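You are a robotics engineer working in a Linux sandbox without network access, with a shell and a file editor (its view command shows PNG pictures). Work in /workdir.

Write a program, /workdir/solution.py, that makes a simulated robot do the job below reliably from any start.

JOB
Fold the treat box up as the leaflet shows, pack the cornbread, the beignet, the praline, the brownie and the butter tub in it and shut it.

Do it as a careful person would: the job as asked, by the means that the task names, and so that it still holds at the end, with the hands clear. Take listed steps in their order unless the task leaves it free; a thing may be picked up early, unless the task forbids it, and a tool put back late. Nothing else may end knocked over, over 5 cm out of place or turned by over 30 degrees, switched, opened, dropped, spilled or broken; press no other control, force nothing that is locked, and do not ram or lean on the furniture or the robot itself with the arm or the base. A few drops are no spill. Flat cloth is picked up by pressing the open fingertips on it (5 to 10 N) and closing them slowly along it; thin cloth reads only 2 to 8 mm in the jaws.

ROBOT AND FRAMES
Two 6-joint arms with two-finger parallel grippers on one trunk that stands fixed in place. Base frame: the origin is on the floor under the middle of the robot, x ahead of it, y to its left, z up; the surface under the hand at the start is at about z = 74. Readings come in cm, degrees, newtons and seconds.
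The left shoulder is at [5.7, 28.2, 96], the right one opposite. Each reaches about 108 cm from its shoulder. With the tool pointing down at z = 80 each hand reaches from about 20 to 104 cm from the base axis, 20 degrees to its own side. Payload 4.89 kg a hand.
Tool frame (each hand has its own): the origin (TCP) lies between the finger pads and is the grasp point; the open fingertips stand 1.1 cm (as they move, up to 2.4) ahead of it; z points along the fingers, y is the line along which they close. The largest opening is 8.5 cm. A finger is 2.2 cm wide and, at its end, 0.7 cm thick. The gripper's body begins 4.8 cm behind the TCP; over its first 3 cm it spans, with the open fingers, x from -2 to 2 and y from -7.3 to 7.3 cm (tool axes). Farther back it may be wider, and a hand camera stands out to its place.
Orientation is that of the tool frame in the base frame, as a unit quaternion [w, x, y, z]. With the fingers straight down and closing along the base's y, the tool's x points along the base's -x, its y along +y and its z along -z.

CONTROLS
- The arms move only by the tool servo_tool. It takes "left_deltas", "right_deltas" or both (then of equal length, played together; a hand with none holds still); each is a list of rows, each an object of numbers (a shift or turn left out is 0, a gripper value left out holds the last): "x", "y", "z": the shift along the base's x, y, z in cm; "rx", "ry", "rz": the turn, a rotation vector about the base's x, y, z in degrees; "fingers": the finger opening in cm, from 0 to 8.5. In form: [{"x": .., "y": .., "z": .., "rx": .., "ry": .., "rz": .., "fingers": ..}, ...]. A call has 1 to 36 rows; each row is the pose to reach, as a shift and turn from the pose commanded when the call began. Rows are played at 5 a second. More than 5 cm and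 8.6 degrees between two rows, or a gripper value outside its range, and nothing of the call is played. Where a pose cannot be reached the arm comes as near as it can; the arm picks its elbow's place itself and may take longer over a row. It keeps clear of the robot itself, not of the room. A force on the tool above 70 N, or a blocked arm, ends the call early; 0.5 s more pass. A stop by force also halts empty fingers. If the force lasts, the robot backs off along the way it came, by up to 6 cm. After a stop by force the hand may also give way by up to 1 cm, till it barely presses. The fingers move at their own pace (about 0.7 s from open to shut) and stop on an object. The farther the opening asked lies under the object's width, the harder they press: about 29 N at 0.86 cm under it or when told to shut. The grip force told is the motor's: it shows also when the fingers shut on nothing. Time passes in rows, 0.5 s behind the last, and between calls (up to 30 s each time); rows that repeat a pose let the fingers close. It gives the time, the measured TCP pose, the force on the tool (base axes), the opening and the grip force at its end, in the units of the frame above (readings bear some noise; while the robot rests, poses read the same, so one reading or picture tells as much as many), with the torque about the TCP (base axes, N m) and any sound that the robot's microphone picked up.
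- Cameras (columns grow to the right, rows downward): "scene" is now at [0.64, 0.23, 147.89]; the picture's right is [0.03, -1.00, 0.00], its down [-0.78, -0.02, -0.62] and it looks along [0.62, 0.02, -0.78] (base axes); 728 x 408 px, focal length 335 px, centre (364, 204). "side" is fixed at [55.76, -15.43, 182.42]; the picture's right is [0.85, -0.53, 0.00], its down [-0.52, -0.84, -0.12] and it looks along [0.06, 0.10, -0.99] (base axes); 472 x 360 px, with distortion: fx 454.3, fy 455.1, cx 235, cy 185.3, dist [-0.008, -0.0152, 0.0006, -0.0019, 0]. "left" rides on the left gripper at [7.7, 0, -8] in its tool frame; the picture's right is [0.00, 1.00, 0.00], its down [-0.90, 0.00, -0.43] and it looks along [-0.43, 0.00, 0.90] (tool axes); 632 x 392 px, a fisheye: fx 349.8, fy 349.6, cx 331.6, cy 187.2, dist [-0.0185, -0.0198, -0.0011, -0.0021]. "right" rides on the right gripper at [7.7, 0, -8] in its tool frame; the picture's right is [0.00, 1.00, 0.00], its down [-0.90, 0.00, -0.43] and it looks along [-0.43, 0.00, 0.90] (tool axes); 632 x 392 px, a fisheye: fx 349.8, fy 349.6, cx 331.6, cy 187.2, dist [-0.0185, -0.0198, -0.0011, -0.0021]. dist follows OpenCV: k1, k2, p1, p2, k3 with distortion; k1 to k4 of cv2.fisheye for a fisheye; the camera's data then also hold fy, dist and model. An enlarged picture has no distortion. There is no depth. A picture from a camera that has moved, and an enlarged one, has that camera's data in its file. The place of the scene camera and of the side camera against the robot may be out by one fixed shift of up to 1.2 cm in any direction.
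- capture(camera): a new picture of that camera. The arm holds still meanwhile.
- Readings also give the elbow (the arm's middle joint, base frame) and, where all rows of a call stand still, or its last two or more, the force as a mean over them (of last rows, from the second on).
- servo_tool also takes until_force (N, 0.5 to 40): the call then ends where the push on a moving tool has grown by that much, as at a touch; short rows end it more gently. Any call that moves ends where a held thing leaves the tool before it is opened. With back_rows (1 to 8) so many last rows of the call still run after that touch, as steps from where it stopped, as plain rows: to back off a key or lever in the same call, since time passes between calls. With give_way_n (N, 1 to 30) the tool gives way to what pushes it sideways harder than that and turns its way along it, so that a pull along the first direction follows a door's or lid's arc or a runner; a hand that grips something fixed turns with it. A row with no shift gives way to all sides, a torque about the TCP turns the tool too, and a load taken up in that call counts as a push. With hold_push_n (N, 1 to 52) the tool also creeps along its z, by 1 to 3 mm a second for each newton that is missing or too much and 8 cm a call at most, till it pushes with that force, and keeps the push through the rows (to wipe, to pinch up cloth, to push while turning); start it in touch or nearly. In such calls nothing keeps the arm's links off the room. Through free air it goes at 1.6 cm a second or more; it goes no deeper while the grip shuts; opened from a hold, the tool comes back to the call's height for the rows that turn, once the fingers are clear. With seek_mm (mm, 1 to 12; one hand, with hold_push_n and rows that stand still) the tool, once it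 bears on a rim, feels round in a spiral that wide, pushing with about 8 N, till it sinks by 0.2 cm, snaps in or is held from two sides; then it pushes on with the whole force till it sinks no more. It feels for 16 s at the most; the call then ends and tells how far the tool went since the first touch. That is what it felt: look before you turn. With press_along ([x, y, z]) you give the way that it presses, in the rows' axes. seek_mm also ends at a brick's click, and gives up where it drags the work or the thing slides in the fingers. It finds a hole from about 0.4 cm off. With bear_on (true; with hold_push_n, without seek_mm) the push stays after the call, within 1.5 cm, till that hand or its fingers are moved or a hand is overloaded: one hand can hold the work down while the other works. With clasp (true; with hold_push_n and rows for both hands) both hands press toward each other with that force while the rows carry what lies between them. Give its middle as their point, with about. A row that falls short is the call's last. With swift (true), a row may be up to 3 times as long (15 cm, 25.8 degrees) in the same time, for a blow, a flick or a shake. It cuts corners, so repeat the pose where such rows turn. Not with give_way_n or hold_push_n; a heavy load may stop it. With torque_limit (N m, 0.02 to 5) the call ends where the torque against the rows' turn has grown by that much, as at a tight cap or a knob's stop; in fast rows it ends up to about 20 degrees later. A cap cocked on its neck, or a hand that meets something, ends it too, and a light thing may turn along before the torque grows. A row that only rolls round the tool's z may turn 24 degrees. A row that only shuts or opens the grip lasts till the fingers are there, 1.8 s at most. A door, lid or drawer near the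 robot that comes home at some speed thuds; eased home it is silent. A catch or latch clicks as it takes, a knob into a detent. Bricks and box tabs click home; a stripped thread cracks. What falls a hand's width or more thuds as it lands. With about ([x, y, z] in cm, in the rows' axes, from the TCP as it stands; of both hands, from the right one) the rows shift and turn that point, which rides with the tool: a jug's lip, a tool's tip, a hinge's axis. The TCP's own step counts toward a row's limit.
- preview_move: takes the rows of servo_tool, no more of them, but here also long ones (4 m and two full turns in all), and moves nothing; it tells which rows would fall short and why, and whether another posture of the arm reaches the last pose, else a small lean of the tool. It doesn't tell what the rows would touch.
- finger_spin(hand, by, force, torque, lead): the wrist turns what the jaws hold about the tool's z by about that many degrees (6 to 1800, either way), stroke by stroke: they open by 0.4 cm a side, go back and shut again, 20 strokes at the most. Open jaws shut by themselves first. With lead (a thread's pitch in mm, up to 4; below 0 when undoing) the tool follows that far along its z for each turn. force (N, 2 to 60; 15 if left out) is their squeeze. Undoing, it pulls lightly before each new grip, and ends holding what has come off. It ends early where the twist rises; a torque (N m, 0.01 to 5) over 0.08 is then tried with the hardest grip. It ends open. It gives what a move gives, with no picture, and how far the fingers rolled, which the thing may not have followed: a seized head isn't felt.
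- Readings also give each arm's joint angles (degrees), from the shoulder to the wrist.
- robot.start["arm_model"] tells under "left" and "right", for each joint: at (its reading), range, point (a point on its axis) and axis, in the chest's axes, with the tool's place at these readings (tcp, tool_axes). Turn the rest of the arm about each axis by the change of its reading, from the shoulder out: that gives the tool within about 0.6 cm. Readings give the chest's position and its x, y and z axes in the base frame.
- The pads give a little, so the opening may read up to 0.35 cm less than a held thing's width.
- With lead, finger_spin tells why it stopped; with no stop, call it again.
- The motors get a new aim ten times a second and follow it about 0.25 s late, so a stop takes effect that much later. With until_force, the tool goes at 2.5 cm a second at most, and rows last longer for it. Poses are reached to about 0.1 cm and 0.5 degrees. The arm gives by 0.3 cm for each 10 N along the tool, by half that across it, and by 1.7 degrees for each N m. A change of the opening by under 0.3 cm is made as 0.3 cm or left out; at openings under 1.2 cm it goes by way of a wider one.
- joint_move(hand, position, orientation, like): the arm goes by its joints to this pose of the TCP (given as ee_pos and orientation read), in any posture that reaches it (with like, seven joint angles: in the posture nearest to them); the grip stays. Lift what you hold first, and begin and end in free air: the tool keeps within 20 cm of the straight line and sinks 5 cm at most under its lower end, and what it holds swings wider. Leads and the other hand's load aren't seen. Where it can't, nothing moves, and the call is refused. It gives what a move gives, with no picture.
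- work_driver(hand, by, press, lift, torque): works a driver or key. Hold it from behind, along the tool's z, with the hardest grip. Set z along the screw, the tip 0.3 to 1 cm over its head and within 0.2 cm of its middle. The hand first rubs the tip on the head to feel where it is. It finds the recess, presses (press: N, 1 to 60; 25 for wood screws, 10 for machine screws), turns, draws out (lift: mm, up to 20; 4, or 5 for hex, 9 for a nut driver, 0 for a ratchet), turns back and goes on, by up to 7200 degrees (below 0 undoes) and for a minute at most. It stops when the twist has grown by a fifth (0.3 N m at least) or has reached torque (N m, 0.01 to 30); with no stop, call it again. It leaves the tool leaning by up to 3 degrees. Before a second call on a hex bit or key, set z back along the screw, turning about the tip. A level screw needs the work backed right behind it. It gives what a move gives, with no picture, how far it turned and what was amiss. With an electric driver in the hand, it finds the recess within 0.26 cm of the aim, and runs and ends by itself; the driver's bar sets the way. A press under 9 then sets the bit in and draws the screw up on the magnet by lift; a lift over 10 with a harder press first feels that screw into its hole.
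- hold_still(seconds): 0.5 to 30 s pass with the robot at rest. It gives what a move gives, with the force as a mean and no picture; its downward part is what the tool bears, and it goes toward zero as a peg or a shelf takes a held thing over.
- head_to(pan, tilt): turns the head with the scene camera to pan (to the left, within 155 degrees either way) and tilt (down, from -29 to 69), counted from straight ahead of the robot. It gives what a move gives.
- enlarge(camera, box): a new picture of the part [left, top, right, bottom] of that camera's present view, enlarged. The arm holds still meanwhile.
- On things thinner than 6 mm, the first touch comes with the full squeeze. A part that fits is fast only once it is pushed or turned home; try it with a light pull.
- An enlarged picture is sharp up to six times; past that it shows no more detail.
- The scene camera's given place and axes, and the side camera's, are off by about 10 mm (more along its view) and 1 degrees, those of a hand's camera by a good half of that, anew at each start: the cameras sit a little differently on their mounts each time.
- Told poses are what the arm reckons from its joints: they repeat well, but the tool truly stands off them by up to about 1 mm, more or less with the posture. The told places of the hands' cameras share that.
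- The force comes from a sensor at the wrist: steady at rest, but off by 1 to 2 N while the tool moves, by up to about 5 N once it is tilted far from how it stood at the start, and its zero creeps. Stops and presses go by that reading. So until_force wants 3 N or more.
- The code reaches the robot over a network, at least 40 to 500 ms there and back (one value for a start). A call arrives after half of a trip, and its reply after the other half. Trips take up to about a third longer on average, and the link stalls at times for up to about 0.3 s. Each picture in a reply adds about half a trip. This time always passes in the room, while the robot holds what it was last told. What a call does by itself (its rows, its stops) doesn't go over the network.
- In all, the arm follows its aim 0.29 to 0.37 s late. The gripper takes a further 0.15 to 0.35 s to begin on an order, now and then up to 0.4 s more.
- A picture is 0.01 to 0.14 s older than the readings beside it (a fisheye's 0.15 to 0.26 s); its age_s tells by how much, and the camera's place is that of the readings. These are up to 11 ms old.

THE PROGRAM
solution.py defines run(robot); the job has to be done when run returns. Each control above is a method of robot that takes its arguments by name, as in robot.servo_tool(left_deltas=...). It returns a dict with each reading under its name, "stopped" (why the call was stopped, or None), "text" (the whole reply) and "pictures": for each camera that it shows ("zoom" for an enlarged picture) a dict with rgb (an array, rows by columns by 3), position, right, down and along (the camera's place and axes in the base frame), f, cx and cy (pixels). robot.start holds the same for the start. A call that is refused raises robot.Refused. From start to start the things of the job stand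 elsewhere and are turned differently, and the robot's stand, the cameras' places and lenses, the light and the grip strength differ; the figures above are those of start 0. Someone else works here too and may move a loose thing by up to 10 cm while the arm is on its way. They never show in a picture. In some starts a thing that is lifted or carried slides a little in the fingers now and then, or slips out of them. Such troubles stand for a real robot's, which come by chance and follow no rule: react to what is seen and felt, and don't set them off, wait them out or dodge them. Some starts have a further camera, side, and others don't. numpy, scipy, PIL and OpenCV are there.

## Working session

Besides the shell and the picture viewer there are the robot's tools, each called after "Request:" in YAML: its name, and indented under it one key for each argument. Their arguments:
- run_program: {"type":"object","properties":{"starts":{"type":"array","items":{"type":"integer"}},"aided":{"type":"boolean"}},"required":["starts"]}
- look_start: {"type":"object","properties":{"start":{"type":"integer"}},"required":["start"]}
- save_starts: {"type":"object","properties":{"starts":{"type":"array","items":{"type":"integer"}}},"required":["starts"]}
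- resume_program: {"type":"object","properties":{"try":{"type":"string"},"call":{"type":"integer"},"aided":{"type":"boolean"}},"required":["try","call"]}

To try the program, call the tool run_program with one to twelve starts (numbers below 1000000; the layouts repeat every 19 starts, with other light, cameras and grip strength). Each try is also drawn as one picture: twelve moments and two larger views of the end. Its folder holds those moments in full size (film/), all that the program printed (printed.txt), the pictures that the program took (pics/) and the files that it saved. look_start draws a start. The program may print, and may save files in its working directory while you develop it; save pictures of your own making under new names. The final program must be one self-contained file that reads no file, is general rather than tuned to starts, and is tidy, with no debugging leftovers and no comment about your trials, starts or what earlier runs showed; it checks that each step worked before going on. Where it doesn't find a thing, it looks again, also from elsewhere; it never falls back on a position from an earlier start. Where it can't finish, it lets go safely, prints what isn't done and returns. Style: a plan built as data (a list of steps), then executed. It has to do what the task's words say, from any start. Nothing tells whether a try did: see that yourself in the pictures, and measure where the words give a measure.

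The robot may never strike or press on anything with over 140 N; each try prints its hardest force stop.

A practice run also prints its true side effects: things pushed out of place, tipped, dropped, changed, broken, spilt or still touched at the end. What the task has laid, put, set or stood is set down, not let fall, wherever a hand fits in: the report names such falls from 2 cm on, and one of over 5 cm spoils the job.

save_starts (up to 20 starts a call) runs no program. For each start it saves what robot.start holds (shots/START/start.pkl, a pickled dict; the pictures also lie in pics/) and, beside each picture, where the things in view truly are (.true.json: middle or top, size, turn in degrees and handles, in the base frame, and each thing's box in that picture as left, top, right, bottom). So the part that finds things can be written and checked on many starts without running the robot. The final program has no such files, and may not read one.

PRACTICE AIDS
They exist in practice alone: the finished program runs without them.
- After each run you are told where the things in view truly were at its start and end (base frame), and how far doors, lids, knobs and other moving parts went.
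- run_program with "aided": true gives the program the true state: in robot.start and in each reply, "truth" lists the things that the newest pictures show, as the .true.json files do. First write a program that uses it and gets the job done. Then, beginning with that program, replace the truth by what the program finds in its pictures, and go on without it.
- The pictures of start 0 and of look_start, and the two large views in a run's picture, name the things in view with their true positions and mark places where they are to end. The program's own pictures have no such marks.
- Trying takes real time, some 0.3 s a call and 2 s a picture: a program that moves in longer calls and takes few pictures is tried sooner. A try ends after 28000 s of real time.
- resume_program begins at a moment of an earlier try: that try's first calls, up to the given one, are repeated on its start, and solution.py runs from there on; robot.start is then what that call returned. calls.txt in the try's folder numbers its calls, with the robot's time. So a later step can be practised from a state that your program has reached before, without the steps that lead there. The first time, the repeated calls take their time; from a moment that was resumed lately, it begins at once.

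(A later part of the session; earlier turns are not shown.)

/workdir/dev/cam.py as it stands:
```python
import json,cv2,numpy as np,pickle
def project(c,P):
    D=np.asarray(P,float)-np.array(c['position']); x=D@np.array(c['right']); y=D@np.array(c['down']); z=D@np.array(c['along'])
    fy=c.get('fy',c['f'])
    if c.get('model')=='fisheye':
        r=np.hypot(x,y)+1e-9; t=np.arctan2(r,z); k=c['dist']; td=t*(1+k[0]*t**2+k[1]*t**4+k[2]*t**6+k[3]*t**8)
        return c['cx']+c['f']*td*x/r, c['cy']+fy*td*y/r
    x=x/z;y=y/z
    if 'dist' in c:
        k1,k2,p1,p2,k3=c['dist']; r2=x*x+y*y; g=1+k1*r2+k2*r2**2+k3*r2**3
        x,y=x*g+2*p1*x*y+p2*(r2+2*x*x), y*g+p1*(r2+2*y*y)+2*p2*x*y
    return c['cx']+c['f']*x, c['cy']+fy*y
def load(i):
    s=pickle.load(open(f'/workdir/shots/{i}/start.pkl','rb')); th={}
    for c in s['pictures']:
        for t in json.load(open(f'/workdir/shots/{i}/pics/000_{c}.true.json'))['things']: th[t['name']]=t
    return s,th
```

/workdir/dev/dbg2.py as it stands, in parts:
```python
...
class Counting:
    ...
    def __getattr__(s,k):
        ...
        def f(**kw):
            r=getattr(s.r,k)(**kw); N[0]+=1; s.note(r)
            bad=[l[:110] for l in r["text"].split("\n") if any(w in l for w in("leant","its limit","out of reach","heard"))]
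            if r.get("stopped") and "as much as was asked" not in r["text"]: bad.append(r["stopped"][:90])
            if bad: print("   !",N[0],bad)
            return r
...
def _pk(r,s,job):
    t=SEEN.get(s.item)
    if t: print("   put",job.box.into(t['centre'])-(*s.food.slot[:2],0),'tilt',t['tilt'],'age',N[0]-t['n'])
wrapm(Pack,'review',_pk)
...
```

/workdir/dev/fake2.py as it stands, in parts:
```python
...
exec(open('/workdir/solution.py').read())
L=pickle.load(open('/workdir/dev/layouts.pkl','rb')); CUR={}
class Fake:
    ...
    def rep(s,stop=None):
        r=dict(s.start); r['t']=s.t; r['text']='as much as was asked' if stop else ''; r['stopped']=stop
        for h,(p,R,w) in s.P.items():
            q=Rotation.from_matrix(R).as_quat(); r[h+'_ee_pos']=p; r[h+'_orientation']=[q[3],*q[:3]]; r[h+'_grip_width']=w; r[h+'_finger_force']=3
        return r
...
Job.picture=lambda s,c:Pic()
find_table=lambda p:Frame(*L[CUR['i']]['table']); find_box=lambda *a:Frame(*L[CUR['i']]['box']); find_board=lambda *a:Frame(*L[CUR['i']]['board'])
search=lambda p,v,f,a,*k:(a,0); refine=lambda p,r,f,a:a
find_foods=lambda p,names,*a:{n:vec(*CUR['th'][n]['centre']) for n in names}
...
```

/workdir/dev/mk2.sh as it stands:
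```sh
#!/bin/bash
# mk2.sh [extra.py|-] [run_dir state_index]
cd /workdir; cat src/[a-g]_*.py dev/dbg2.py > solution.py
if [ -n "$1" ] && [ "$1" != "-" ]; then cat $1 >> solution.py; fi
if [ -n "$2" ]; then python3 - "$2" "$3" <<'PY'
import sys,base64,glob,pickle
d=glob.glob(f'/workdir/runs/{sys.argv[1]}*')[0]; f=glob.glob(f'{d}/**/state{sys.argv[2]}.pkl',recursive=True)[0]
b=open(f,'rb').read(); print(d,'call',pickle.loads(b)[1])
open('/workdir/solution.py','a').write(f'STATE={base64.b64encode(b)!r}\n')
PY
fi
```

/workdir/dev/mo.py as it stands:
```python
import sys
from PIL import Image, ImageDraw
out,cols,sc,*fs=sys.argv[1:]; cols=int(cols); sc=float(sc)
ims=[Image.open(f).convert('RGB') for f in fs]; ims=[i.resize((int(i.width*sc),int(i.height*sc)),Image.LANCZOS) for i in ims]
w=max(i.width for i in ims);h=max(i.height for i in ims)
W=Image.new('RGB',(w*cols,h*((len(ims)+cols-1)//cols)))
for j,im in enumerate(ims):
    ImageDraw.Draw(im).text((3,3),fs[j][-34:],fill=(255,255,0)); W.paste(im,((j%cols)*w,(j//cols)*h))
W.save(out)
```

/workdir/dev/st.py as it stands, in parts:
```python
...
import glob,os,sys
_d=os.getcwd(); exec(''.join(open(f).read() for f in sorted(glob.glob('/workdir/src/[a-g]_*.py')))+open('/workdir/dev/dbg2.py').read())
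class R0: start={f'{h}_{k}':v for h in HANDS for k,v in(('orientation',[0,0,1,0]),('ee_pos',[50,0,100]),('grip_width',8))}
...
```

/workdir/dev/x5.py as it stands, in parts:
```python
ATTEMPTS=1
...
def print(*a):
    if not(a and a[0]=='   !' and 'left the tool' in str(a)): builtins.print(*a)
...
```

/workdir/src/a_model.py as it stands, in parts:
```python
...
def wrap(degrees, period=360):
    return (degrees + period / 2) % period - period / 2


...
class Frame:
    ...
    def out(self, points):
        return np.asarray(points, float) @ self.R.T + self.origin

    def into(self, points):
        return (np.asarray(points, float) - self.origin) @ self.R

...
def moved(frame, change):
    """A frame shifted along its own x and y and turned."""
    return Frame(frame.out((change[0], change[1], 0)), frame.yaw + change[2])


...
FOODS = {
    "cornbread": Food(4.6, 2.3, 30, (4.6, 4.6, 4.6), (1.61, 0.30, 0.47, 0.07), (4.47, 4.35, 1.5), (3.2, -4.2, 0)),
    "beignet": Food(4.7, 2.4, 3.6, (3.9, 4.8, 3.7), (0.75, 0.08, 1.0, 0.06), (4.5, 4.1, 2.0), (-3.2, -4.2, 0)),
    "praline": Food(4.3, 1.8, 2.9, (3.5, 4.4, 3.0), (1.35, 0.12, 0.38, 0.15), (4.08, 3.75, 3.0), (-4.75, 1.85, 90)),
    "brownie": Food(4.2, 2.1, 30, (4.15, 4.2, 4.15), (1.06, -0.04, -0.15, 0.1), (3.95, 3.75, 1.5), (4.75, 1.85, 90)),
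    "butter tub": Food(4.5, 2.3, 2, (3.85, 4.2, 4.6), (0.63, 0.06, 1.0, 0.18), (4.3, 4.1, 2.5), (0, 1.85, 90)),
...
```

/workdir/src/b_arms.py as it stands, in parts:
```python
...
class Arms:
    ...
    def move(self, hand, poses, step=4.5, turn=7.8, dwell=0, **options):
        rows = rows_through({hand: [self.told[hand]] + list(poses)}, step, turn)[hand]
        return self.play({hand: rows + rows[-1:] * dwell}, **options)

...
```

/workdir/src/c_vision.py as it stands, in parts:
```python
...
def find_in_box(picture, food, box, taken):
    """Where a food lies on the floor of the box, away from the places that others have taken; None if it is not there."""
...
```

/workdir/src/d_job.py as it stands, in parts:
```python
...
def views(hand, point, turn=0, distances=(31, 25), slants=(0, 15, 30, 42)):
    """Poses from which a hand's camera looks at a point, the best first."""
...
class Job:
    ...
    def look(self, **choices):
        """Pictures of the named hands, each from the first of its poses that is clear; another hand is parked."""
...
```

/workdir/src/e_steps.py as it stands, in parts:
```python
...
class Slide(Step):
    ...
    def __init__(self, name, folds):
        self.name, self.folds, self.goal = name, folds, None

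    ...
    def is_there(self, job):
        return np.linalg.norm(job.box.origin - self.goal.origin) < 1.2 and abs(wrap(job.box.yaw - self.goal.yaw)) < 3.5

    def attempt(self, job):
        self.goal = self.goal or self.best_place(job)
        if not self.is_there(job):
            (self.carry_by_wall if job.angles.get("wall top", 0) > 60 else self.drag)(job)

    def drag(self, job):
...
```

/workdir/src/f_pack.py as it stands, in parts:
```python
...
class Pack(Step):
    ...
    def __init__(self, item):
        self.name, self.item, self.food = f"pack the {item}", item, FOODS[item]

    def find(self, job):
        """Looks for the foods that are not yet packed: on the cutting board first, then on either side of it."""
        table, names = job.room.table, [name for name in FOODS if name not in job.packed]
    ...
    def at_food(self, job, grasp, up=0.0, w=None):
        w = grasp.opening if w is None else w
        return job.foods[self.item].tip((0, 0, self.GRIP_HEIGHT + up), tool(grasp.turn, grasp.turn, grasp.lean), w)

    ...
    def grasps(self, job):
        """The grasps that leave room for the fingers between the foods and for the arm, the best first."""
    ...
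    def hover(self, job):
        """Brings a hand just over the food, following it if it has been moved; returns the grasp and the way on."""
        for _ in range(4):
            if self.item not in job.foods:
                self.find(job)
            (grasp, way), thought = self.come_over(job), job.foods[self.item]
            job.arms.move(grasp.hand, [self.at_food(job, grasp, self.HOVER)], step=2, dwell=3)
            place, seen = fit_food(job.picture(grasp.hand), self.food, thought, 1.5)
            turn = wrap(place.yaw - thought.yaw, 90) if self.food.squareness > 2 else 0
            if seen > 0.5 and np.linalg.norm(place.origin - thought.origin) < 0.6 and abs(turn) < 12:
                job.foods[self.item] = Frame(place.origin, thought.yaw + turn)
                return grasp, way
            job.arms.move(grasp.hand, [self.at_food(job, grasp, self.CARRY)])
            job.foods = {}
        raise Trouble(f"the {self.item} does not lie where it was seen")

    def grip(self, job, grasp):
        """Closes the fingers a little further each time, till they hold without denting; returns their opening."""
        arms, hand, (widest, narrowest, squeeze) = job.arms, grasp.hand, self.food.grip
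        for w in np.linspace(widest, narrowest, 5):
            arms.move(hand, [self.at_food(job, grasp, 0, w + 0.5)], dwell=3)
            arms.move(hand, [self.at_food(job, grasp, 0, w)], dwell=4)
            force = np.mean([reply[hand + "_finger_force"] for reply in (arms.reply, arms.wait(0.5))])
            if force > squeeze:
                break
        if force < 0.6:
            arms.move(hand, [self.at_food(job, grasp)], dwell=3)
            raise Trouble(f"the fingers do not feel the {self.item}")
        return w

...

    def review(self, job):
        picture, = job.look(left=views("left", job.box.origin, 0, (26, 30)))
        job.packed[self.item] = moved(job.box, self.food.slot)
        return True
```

```bash
cd /workdir && python3 - <<'EOF'
p='src/f_pack.py'; s=open(p).read()
s=s[:s.index("    def review(self, job):")]+'''    def review(self, job):
        """A food that lies in the box but off its slot is taken up again, where that can be done."""
        picture, = job.look(left=views("left", job.box.out(2 * Y), 0, (30, 26)))
        place = find_in_box(picture, self.food, job.box, job.packed.values())
        if place is None:
            return False
        job.foods[self.item] = place
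        askew = abs(wrap(place.yaw - job.box.yaw, 90)) if self.food.squareness > 4 else 0
        astray = np.linalg.norm(job.box.into(place.origin)[:2] - self.food.slot[:2])
        if (astray > 1.2 or askew > 17) and self.grips < ATTEMPTS - 1 and self.grasps(job):
            return False
        job.packed[self.item] = job.foods.pop(self.item)
        return True
'''
s=s.replace('''item, FOODS[item]

''','''item, FOODS[item]
        self.grips = 0

''',1)
s=s.replace('''        for w in np.linspace(widest, narrowest, 5):
''','''        self.grips += 1
        for w in np.linspace(widest, narrowest, 5) - 0.06 * (self.grips - 1):
''')
s=s.replace('''            job.arms.move(grasp.hand, [self.at_food(job, grasp, self.HOVER)], step=2, dwell=3)
            place, seen''','''            job.arms.move(grasp.hand, [self.at_food(job, grasp, self.HOVER)], step=2, dwell=3)
            if (np.abs(job.box.into(thought.origin)[:2]) < (8.6, 7.46)).all():
                return grasp, way
            place, seen''')
open(p,'w').write(s)
p='dev/dbg2.py'; s=open(p).read()
s=s.replace('''    if t: print("   put",job.box.into(t['centre'])-(*s.food.slot[:2],0),'tilt',t['tilt'],'age',N[0]-t['n'])''','''    if t: print("   put",r,job.box.into(t['centre'])-(*s.food.slot[:2],0),*(['tilt',t['tilt']] if t['tilt'] else []))''')
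s=s.replace('''            if r.get("stopped") and "as much as was asked" not in r["text"]: bad''','''            if r.get("stopped") and "as much as was asked" not in r["text"] and "left the tool" not in r["stopped"]: bad''')
open(p,'w').write(s)
EOF
cat runs/059_start21/printed.txt | cut -c1-220; for s in 19 20 23 25 26 28; do sed -n 2,8p runs/059_start$s/printed.txt | grep -E "survey|goal" | tr '\n' ' '; echo; done
```

```text
0 find the table, the cutting board  #0 t0
   survey [0.01 0.12]+0.5 m0.95 box [  7.91 -31.49] -3 board [ 0.08 -0.32]-0.4
1 slide the blank to where both hand #25 t40
   goal [ 17.   -42.71] 20
   ! 34 ['stopped in row 27 (right hand): the force on the tool passed its limit at 87 N (the readings are from after th', 'stopped in row 27 (right hand): the force on the tool passed its limit at 87 N (the readin']
  a move ended early (stopped in row 27 (right hand): the force on the tool passed its limit at 87 N (the readings are from after the stop); the commanded pose is now the measured one)
   saw [0.13 0.13]-0.0 m0.95/646
   off goal [-1.58  4.59]-11.2
   ! 56 ['stopped in row 12 (right hand): the force on the tool passed its limit at 85 N (the readings are from after th', 'stopped in row 12 (right hand): the force on the tool passed its limit at 85 N (the readin']
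  a move ended early (stopped in row 12 (right hand): the force on the tool passed its limit at 85 N (the readings are from after the stop); the commanded pose is now the measured one)
   ! 58 ['stopped in row 4 (right hand): the force on the tool passed its limit at 99 N (the readings are from after the', 'stopped in row 4 (right hand): the force on the tool passed its limit at 99 N (the reading']
   saw [0.08 0.08]-0.2 m0.96/769
   off goal [-0.82  2.15]-6.3
   ! 72 ['stopped in row 8 (right hand): the force on the tool passed its limit at 84 N (the readings are from after the', 'stopped in row 8 (right hand): the force on the tool passed its limit at 84 N (the reading']
  a move ended early (stopped in row 8 (right hand): the force on the tool passed its limit at 84 N (the readings are from after the stop); the commanded pose is now the measured one)
   saw [0.1  0.09]-0.1 m1.00/823
   off goal [-0.71  1.45]-5.2
GAVE UP
   ! 79 ['left hand out of reach, approached as far as the arm can: row 2 (row 2: joint 3 at its end (1 is at the should']
   ! 80 ['left hand out of reach, approached as far as the arm can: row 2 (row 2: joint 3 at its end (1 is at the should']
  a move ended early (out of reach)
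   ! 81 ['left hand out of reach, approached as far as the arm can: row 1 (row 1: joint 3 at its end (1 is at the should']
   ! 82 ['left hand out of reach, approached as far as the arm can: row 2 (row 2: joint 3 at its end (1 is at the should']
  the hands could not back off: a move ended early (out of reach)
   survey [0.11 0.05]+0.3 m0.98 box [ 16.6  -44.24] -32 board [ 0.01 -0.33]-0.1    goal [ 14.   -41.62] 0    off goal [ 0.28 -0.4 ]-6.6 
   survey [-0.02  0.1 ]-0.3 m0.99 box [ 18.42 -41.39] 28 board [ 0.07 -0.11]-0.2    goal [ 18.5  -45.09] 0    off goal [0.93 0.17]+7.2 
   survey [-0.03 -0.23]-0.5 m0.99 box [ 22.06 -40.33] -11 board ?    goal [ 17.   -41.27] 0 
   survey [-0.17 -0.09]+0.2 m0.91 box [ 13.76 -41.27] 19 board [ 0.25 -0.28]-0.5    goal [ 17.   -41.27] 0    off goal [-0.51 -0.06]+4.9 
   survey [ 0.03 -0.01]-0.5 m1.00 box [ 21.91 -40.36] -17 board [ 0.3 -0.1]+0.3    goal [ 17.   -41.27] 0    off goal [1.96 0.32]-6.6 
   survey [-0.1  -0.02]-0.6 m1.00 box [ 25.81 -43.03] -15 board ?    goal [ 17.   -41.27] 0 
```

```bash
cd /workdir && ls runs/059_start21/film; sed -n 26,40p runs/059_start21/calls.txt; python3 dev/mo.py /tmp/m.png 3 0.6 $(ls runs/059_start21/film/*.png | sed -n 3,8p)
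```

```text
00_0s.png
01_7s.png
02_24s.png
03_39s.png
04_75s.png
05_88s.png
06_103s.png
07_115s.png
08_131s.png
09_148s.png
10_175s.png
11_179s.png
26 69.5 s servo_tool
27 69.6 s capture
28 69.8 s capture
29 73.2 s servo_tool
30 75.1 s servo_tool
31 78.4 s servo_tool
32 80.3 s servo_tool
33 81.6 s servo_tool
34 87.8 s servo_tool
35 89.6 s servo_tool
36 91.4 s servo_tool
37 96.4 s servo_tool
38 97.5 s hold_still
39 97.6 s capture
40 97.8 s capture
```

View /tmp/m.png

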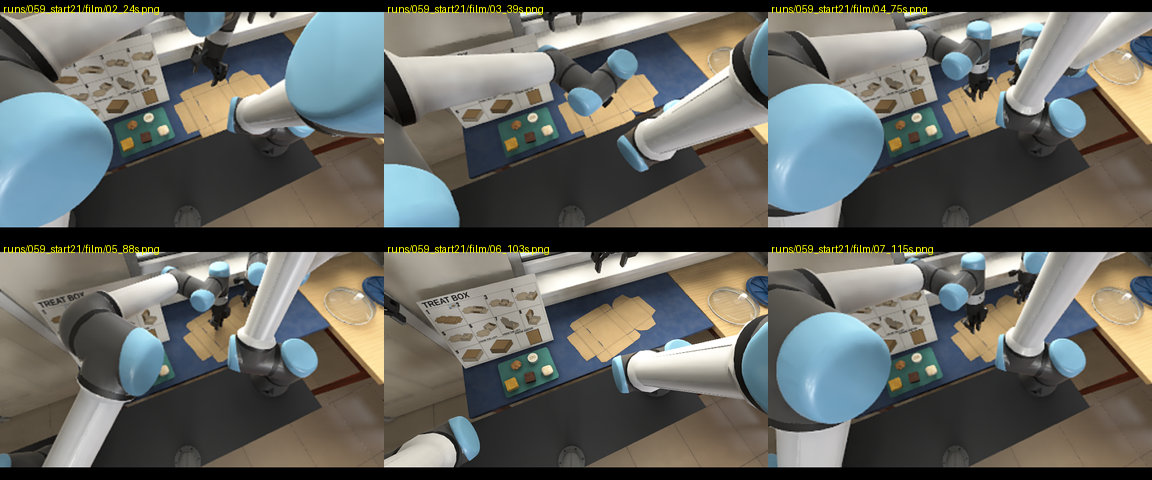

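```bash
cd /workdir && python3 - <<'EOF'
p='src/e_steps.py'; s=open(p).read()
s=s.replace("self.name, self.folds, self.goal = name, folds, None","self.name, self.folds, self.goal, self.slides = name, folds, None, 0")
s=s.replace('''        return np.linalg.norm(job.box.origin - self.goal.origin) < 1.2 and abs(wrap(job.box.yaw - self.goal.yaw)) < 3.5
''','''        off = max(np.linalg.norm(job.box.origin - self.goal.origin) / 1.2, abs(wrap(job.box.yaw - self.goal.yaw)) / 3.5)
        return off < max(1, self.slides - 1)
''')
s=s.replace('''        if not self.is_there(job):
''','''        if not self.is_there(job):
            self.slides += 1
''')
open(p,'w').write(s)
p='dev/fake2.py'; s=open(p).read()
s=s.replace("find_table=lambda p:","fit_table=lambda p,t,b:t; find_in_box=lambda p,food,box,t:moved(box,food.slot); find_table=lambda p:")
s=s.replace("r[h+'_finger_force']=3","r[h+'_finger_force']=3.5")
open(p,'w').write(s)
import pickle,numpy as np
L=pickle.load(open('dev/layouts.pkl','rb'))
for i,(o,y) in {9:((24.6,26.0),0),0:((35.3,6.3),45),1:((19.7,21.5),0),4:((24.6,14),0),6:((24.6,15.8),0),11:((19.7,19.4),0),12:((19.7,21.5),0),17:((24.7,24.5),0),18:((19.7,21.8),0),13:((24.7,16.4),0)}.items(): L[i]['table']=(np.array([*o,74.]),y)
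pickle.dump(L,open('dev/layouts.pkl','wb'))
EOF
dev/mk2.sh; OMP_NUM_THREADS=1 timeout 570 python3 dev/fake2.py "range(19)" 2>&1 | sed -E 's/ \| [0-9]+:put[^|]*//g' | cut -c1-420
```

```text
multiprocessing.pool.RemoteTraceback: 
"""
Traceback (most recent call last):
  File "/workdir/dev/fake2.py", line 54, in one
    with contextlib.redirect_stdout(b): run(Fake(i))
                                        ~~~^^^^^^^^^
  File "<string>", line 1769, in run
  File "<string>", line 1670, in carry_out
  File "<string>", line 1658, in survives
  File "<string>", line 1716, in new
  File "<string>", line 1726, in <lambda>
AttributeError: 'int' object has no attribute 'origin'
"""

The above exception was the direct cause of the following exception:

Traceback (most recent call last):
  File "/workdir/dev/fake2.py", line 64, in <module>
    for r in p.imap(one,eval(sys.argv[1])): print(r,flush=True)
             ~~~~~~^^^^^^^^^^^^^^^^^^^^^^^
AttributeError: 'int' object has no attribute 'origin'
```

```bash
cd /workdir && sed -i 's/search=lambda p,v,f,a,\*k:(a,0)/search=lambda v,f,a,*k:(a,0)/' dev/fake2.py; OMP_NUM_THREADS=1 timeout 570 python3 dev/fake2.py "range(19)" 2>&1 | sed -E 's/ \| [0-9]+:put[^|]*//g' | cut -c1-420
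```

```text
L0 cpu26 calls361 1:goal [ 14. -41.27] 0 | 11:goal [ 12.5 -33.85] -40 | 12:stance 0.7 right cam180 lean13@-180 hold [ -2. -17.] cam90 lean25@90 | 21:hover ? left score0.9 turn60 lean0 open6.3 | 22:ALL DONE t870
L1 cpu31 calls360 1:goal [ 18.5 -44.95] 0 | 11:goal [ 14. -36.24] 20 | 12:stance 0.9 left cam-180 lean13@-180 hold [ -2. -23.] cam-120 lean25@-120 | 21:hover ? right score0.9 turn300 lean0 open6.3 | 22:ALL DONE t879
L2 cpu56 calls360 1:goal [ 18.5 -41.27] 0 | 6:stance 1.0 left cam-80 lean0@-180 hold [ 3. -2.] cam180 lean38@-0 | 11:goal [ 12.5 -33.37] 30 | 12:stance 0.7 left cam-180 lean13@-180 hold [ -2. -23.] cam-120 lean25@-120 | 21:hover ? left score0.9 turn315 lean0 open6.3 | 22:ALL DONE t871
L3 cpu31 calls361 1:goal [ 17. -41.27] 0 | 11:goal [ 12.5 -32.56] 20 | 13:stance 1.0 left cam180 lean13@-0 hold [ 2. -23.] cam180 lean38@-0 | 21:hover ? right score0.9 turn315 lean0 open6.3 | 22:ALL DONE t919
L4 cpu28 calls360 1:goal [ 17. -41.27] 0 | 11:goal [ 12.5 -32.56] 20 | 21:hover ? right score0.9 turn315 lean0 open6.3 | 22:ALL DONE t884
L5 cpu9 calls360 1:goal [ 17. -41.87] 0 | 11:goal [ 17. -30.66] 0 | 21:hover ? right score0.9 turn105 lean0 open6.3 | 22:ALL DONE t867
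L6 cpu23 calls361 1:goal [ 17. -41.27] 0 | 11:goal [ 18.5 -31.44] -10 | 21:hover ? right score0.9 turn105 lean0 open6.3 | 22:ALL DONE t874
L7 cpu24 calls361 1:goal [ 17. -41.27] 0 | 11:goal [ 18.5 -31.44] -10 | 13:stance 1.0 left cam180 lean13@-0 hold [ 2. -17.] cam-150 lean38@30 | 21:hover ? right score0.9 turn105 lean0 open6.3 | 22:ALL DONE t868
L8 cpu10 calls361 1:goal [ 17. -41.27] 0 | 11:goal [ 17. -30.05] 0 | 21:hover ? right score0.9 turn300 lean0 open6.3 | 22:ALL DONE t879
L9 cpu11 calls362 1:goal [ 17. -41.27] 0 | 11:goal [ 17. -30.05] 0 | 21:hover ? right score0.9 turn105 lean0 open6.3 | 22:ALL DONE t889
L10 cpu34 calls360 1:goal [ 18.5 -43.1] 0 | 11:goal [ 12.5 -35.2] 30 | 12:stance 0.7 left cam-180 lean13@-180 hold [ -2. -23.] cam-120 lean25@-120 | 21:hover ? left score0.9 turn135 lean0 open6.3 | 22:ALL DONE t878
L11 cpu31 calls360 1:goal [ 18.5 -42.55] 0 | 11:goal [ 14. -33.83] 20 | 12:stance 0.9 left cam-180 lean13@-180 hold [ -2. -23.] cam-120 lean25@-120 | 21:hover ? left score0.9 turn135 lean0 open6.3 | 22:ALL DONE t872
L12 cpu31 calls361 1:goal [ 17. -42.72] 0 | 11:goal [ 14. -34.01] 20 | 12:stance 0.9 left cam-180 lean13@-180 hold [ -2. -23.] cam-120 lean25@-120 | 21:hover ? right score0.9 turn300 lean0 open6.3 | 22:ALL DONE t902
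L13 cpu19 calls360 1:goal [ 17. -41.27] 0 | 11:goal [ 20. -31.44] -10 | 21:hover ? left score0.9 turn105 lean0 open6.3 | 22:ALL DONE t865
L14 cpu11 calls362 1:goal [ 17. -42.9] 0 | 11:goal [ 17. -31.68] 0 | 21:hover ? right score0.9 turn105 lean0 open6.3 | 22:ALL DONE t883
L15 cpu32 calls361 1:goal [ 17. -41.27] 0 | 11:goal [ 12.5 -32.56] 20 | 13:stance 1.0 left cam180 lean13@-0 hold [ 2. -23.] cam180 lean38@-0 | 21:hover ? left score0.9 turn135 lean0 open6.3 | 22:ALL DONE t902
L16 cpu32 calls360 1:goal [ 17. -41.89] 0 | 11:goal [ 14. -33.18] 20 | 12:stance 0.9 left cam-180 lean13@-180 hold [ -2. -23.] cam-120 lean25@-120 | 21:hover ? right score0.9 turn300 lean0 open6.3 | 22:ALL DONE t878
L17 cpu11 calls362 1:goal [ 17. -41.27] 0 | 11:goal [ 17. -30.05] 0 | 21:hover ? right score0.9 turn105 lean0 open6.3 | 22:ALL DONE t880
L18 cpu26 calls360 1:goal [ 17. -44.52] 0 | 11:goal [ 21.5 -34.69] -10 | 13:stance 1.0 left cam180 lean13@-0 hold [ 2. -17.] cam-150 lean38@30 | 21:hover ? left score0.9 turn90 lean0 open6.3 | 22:ALL DONE t860
```

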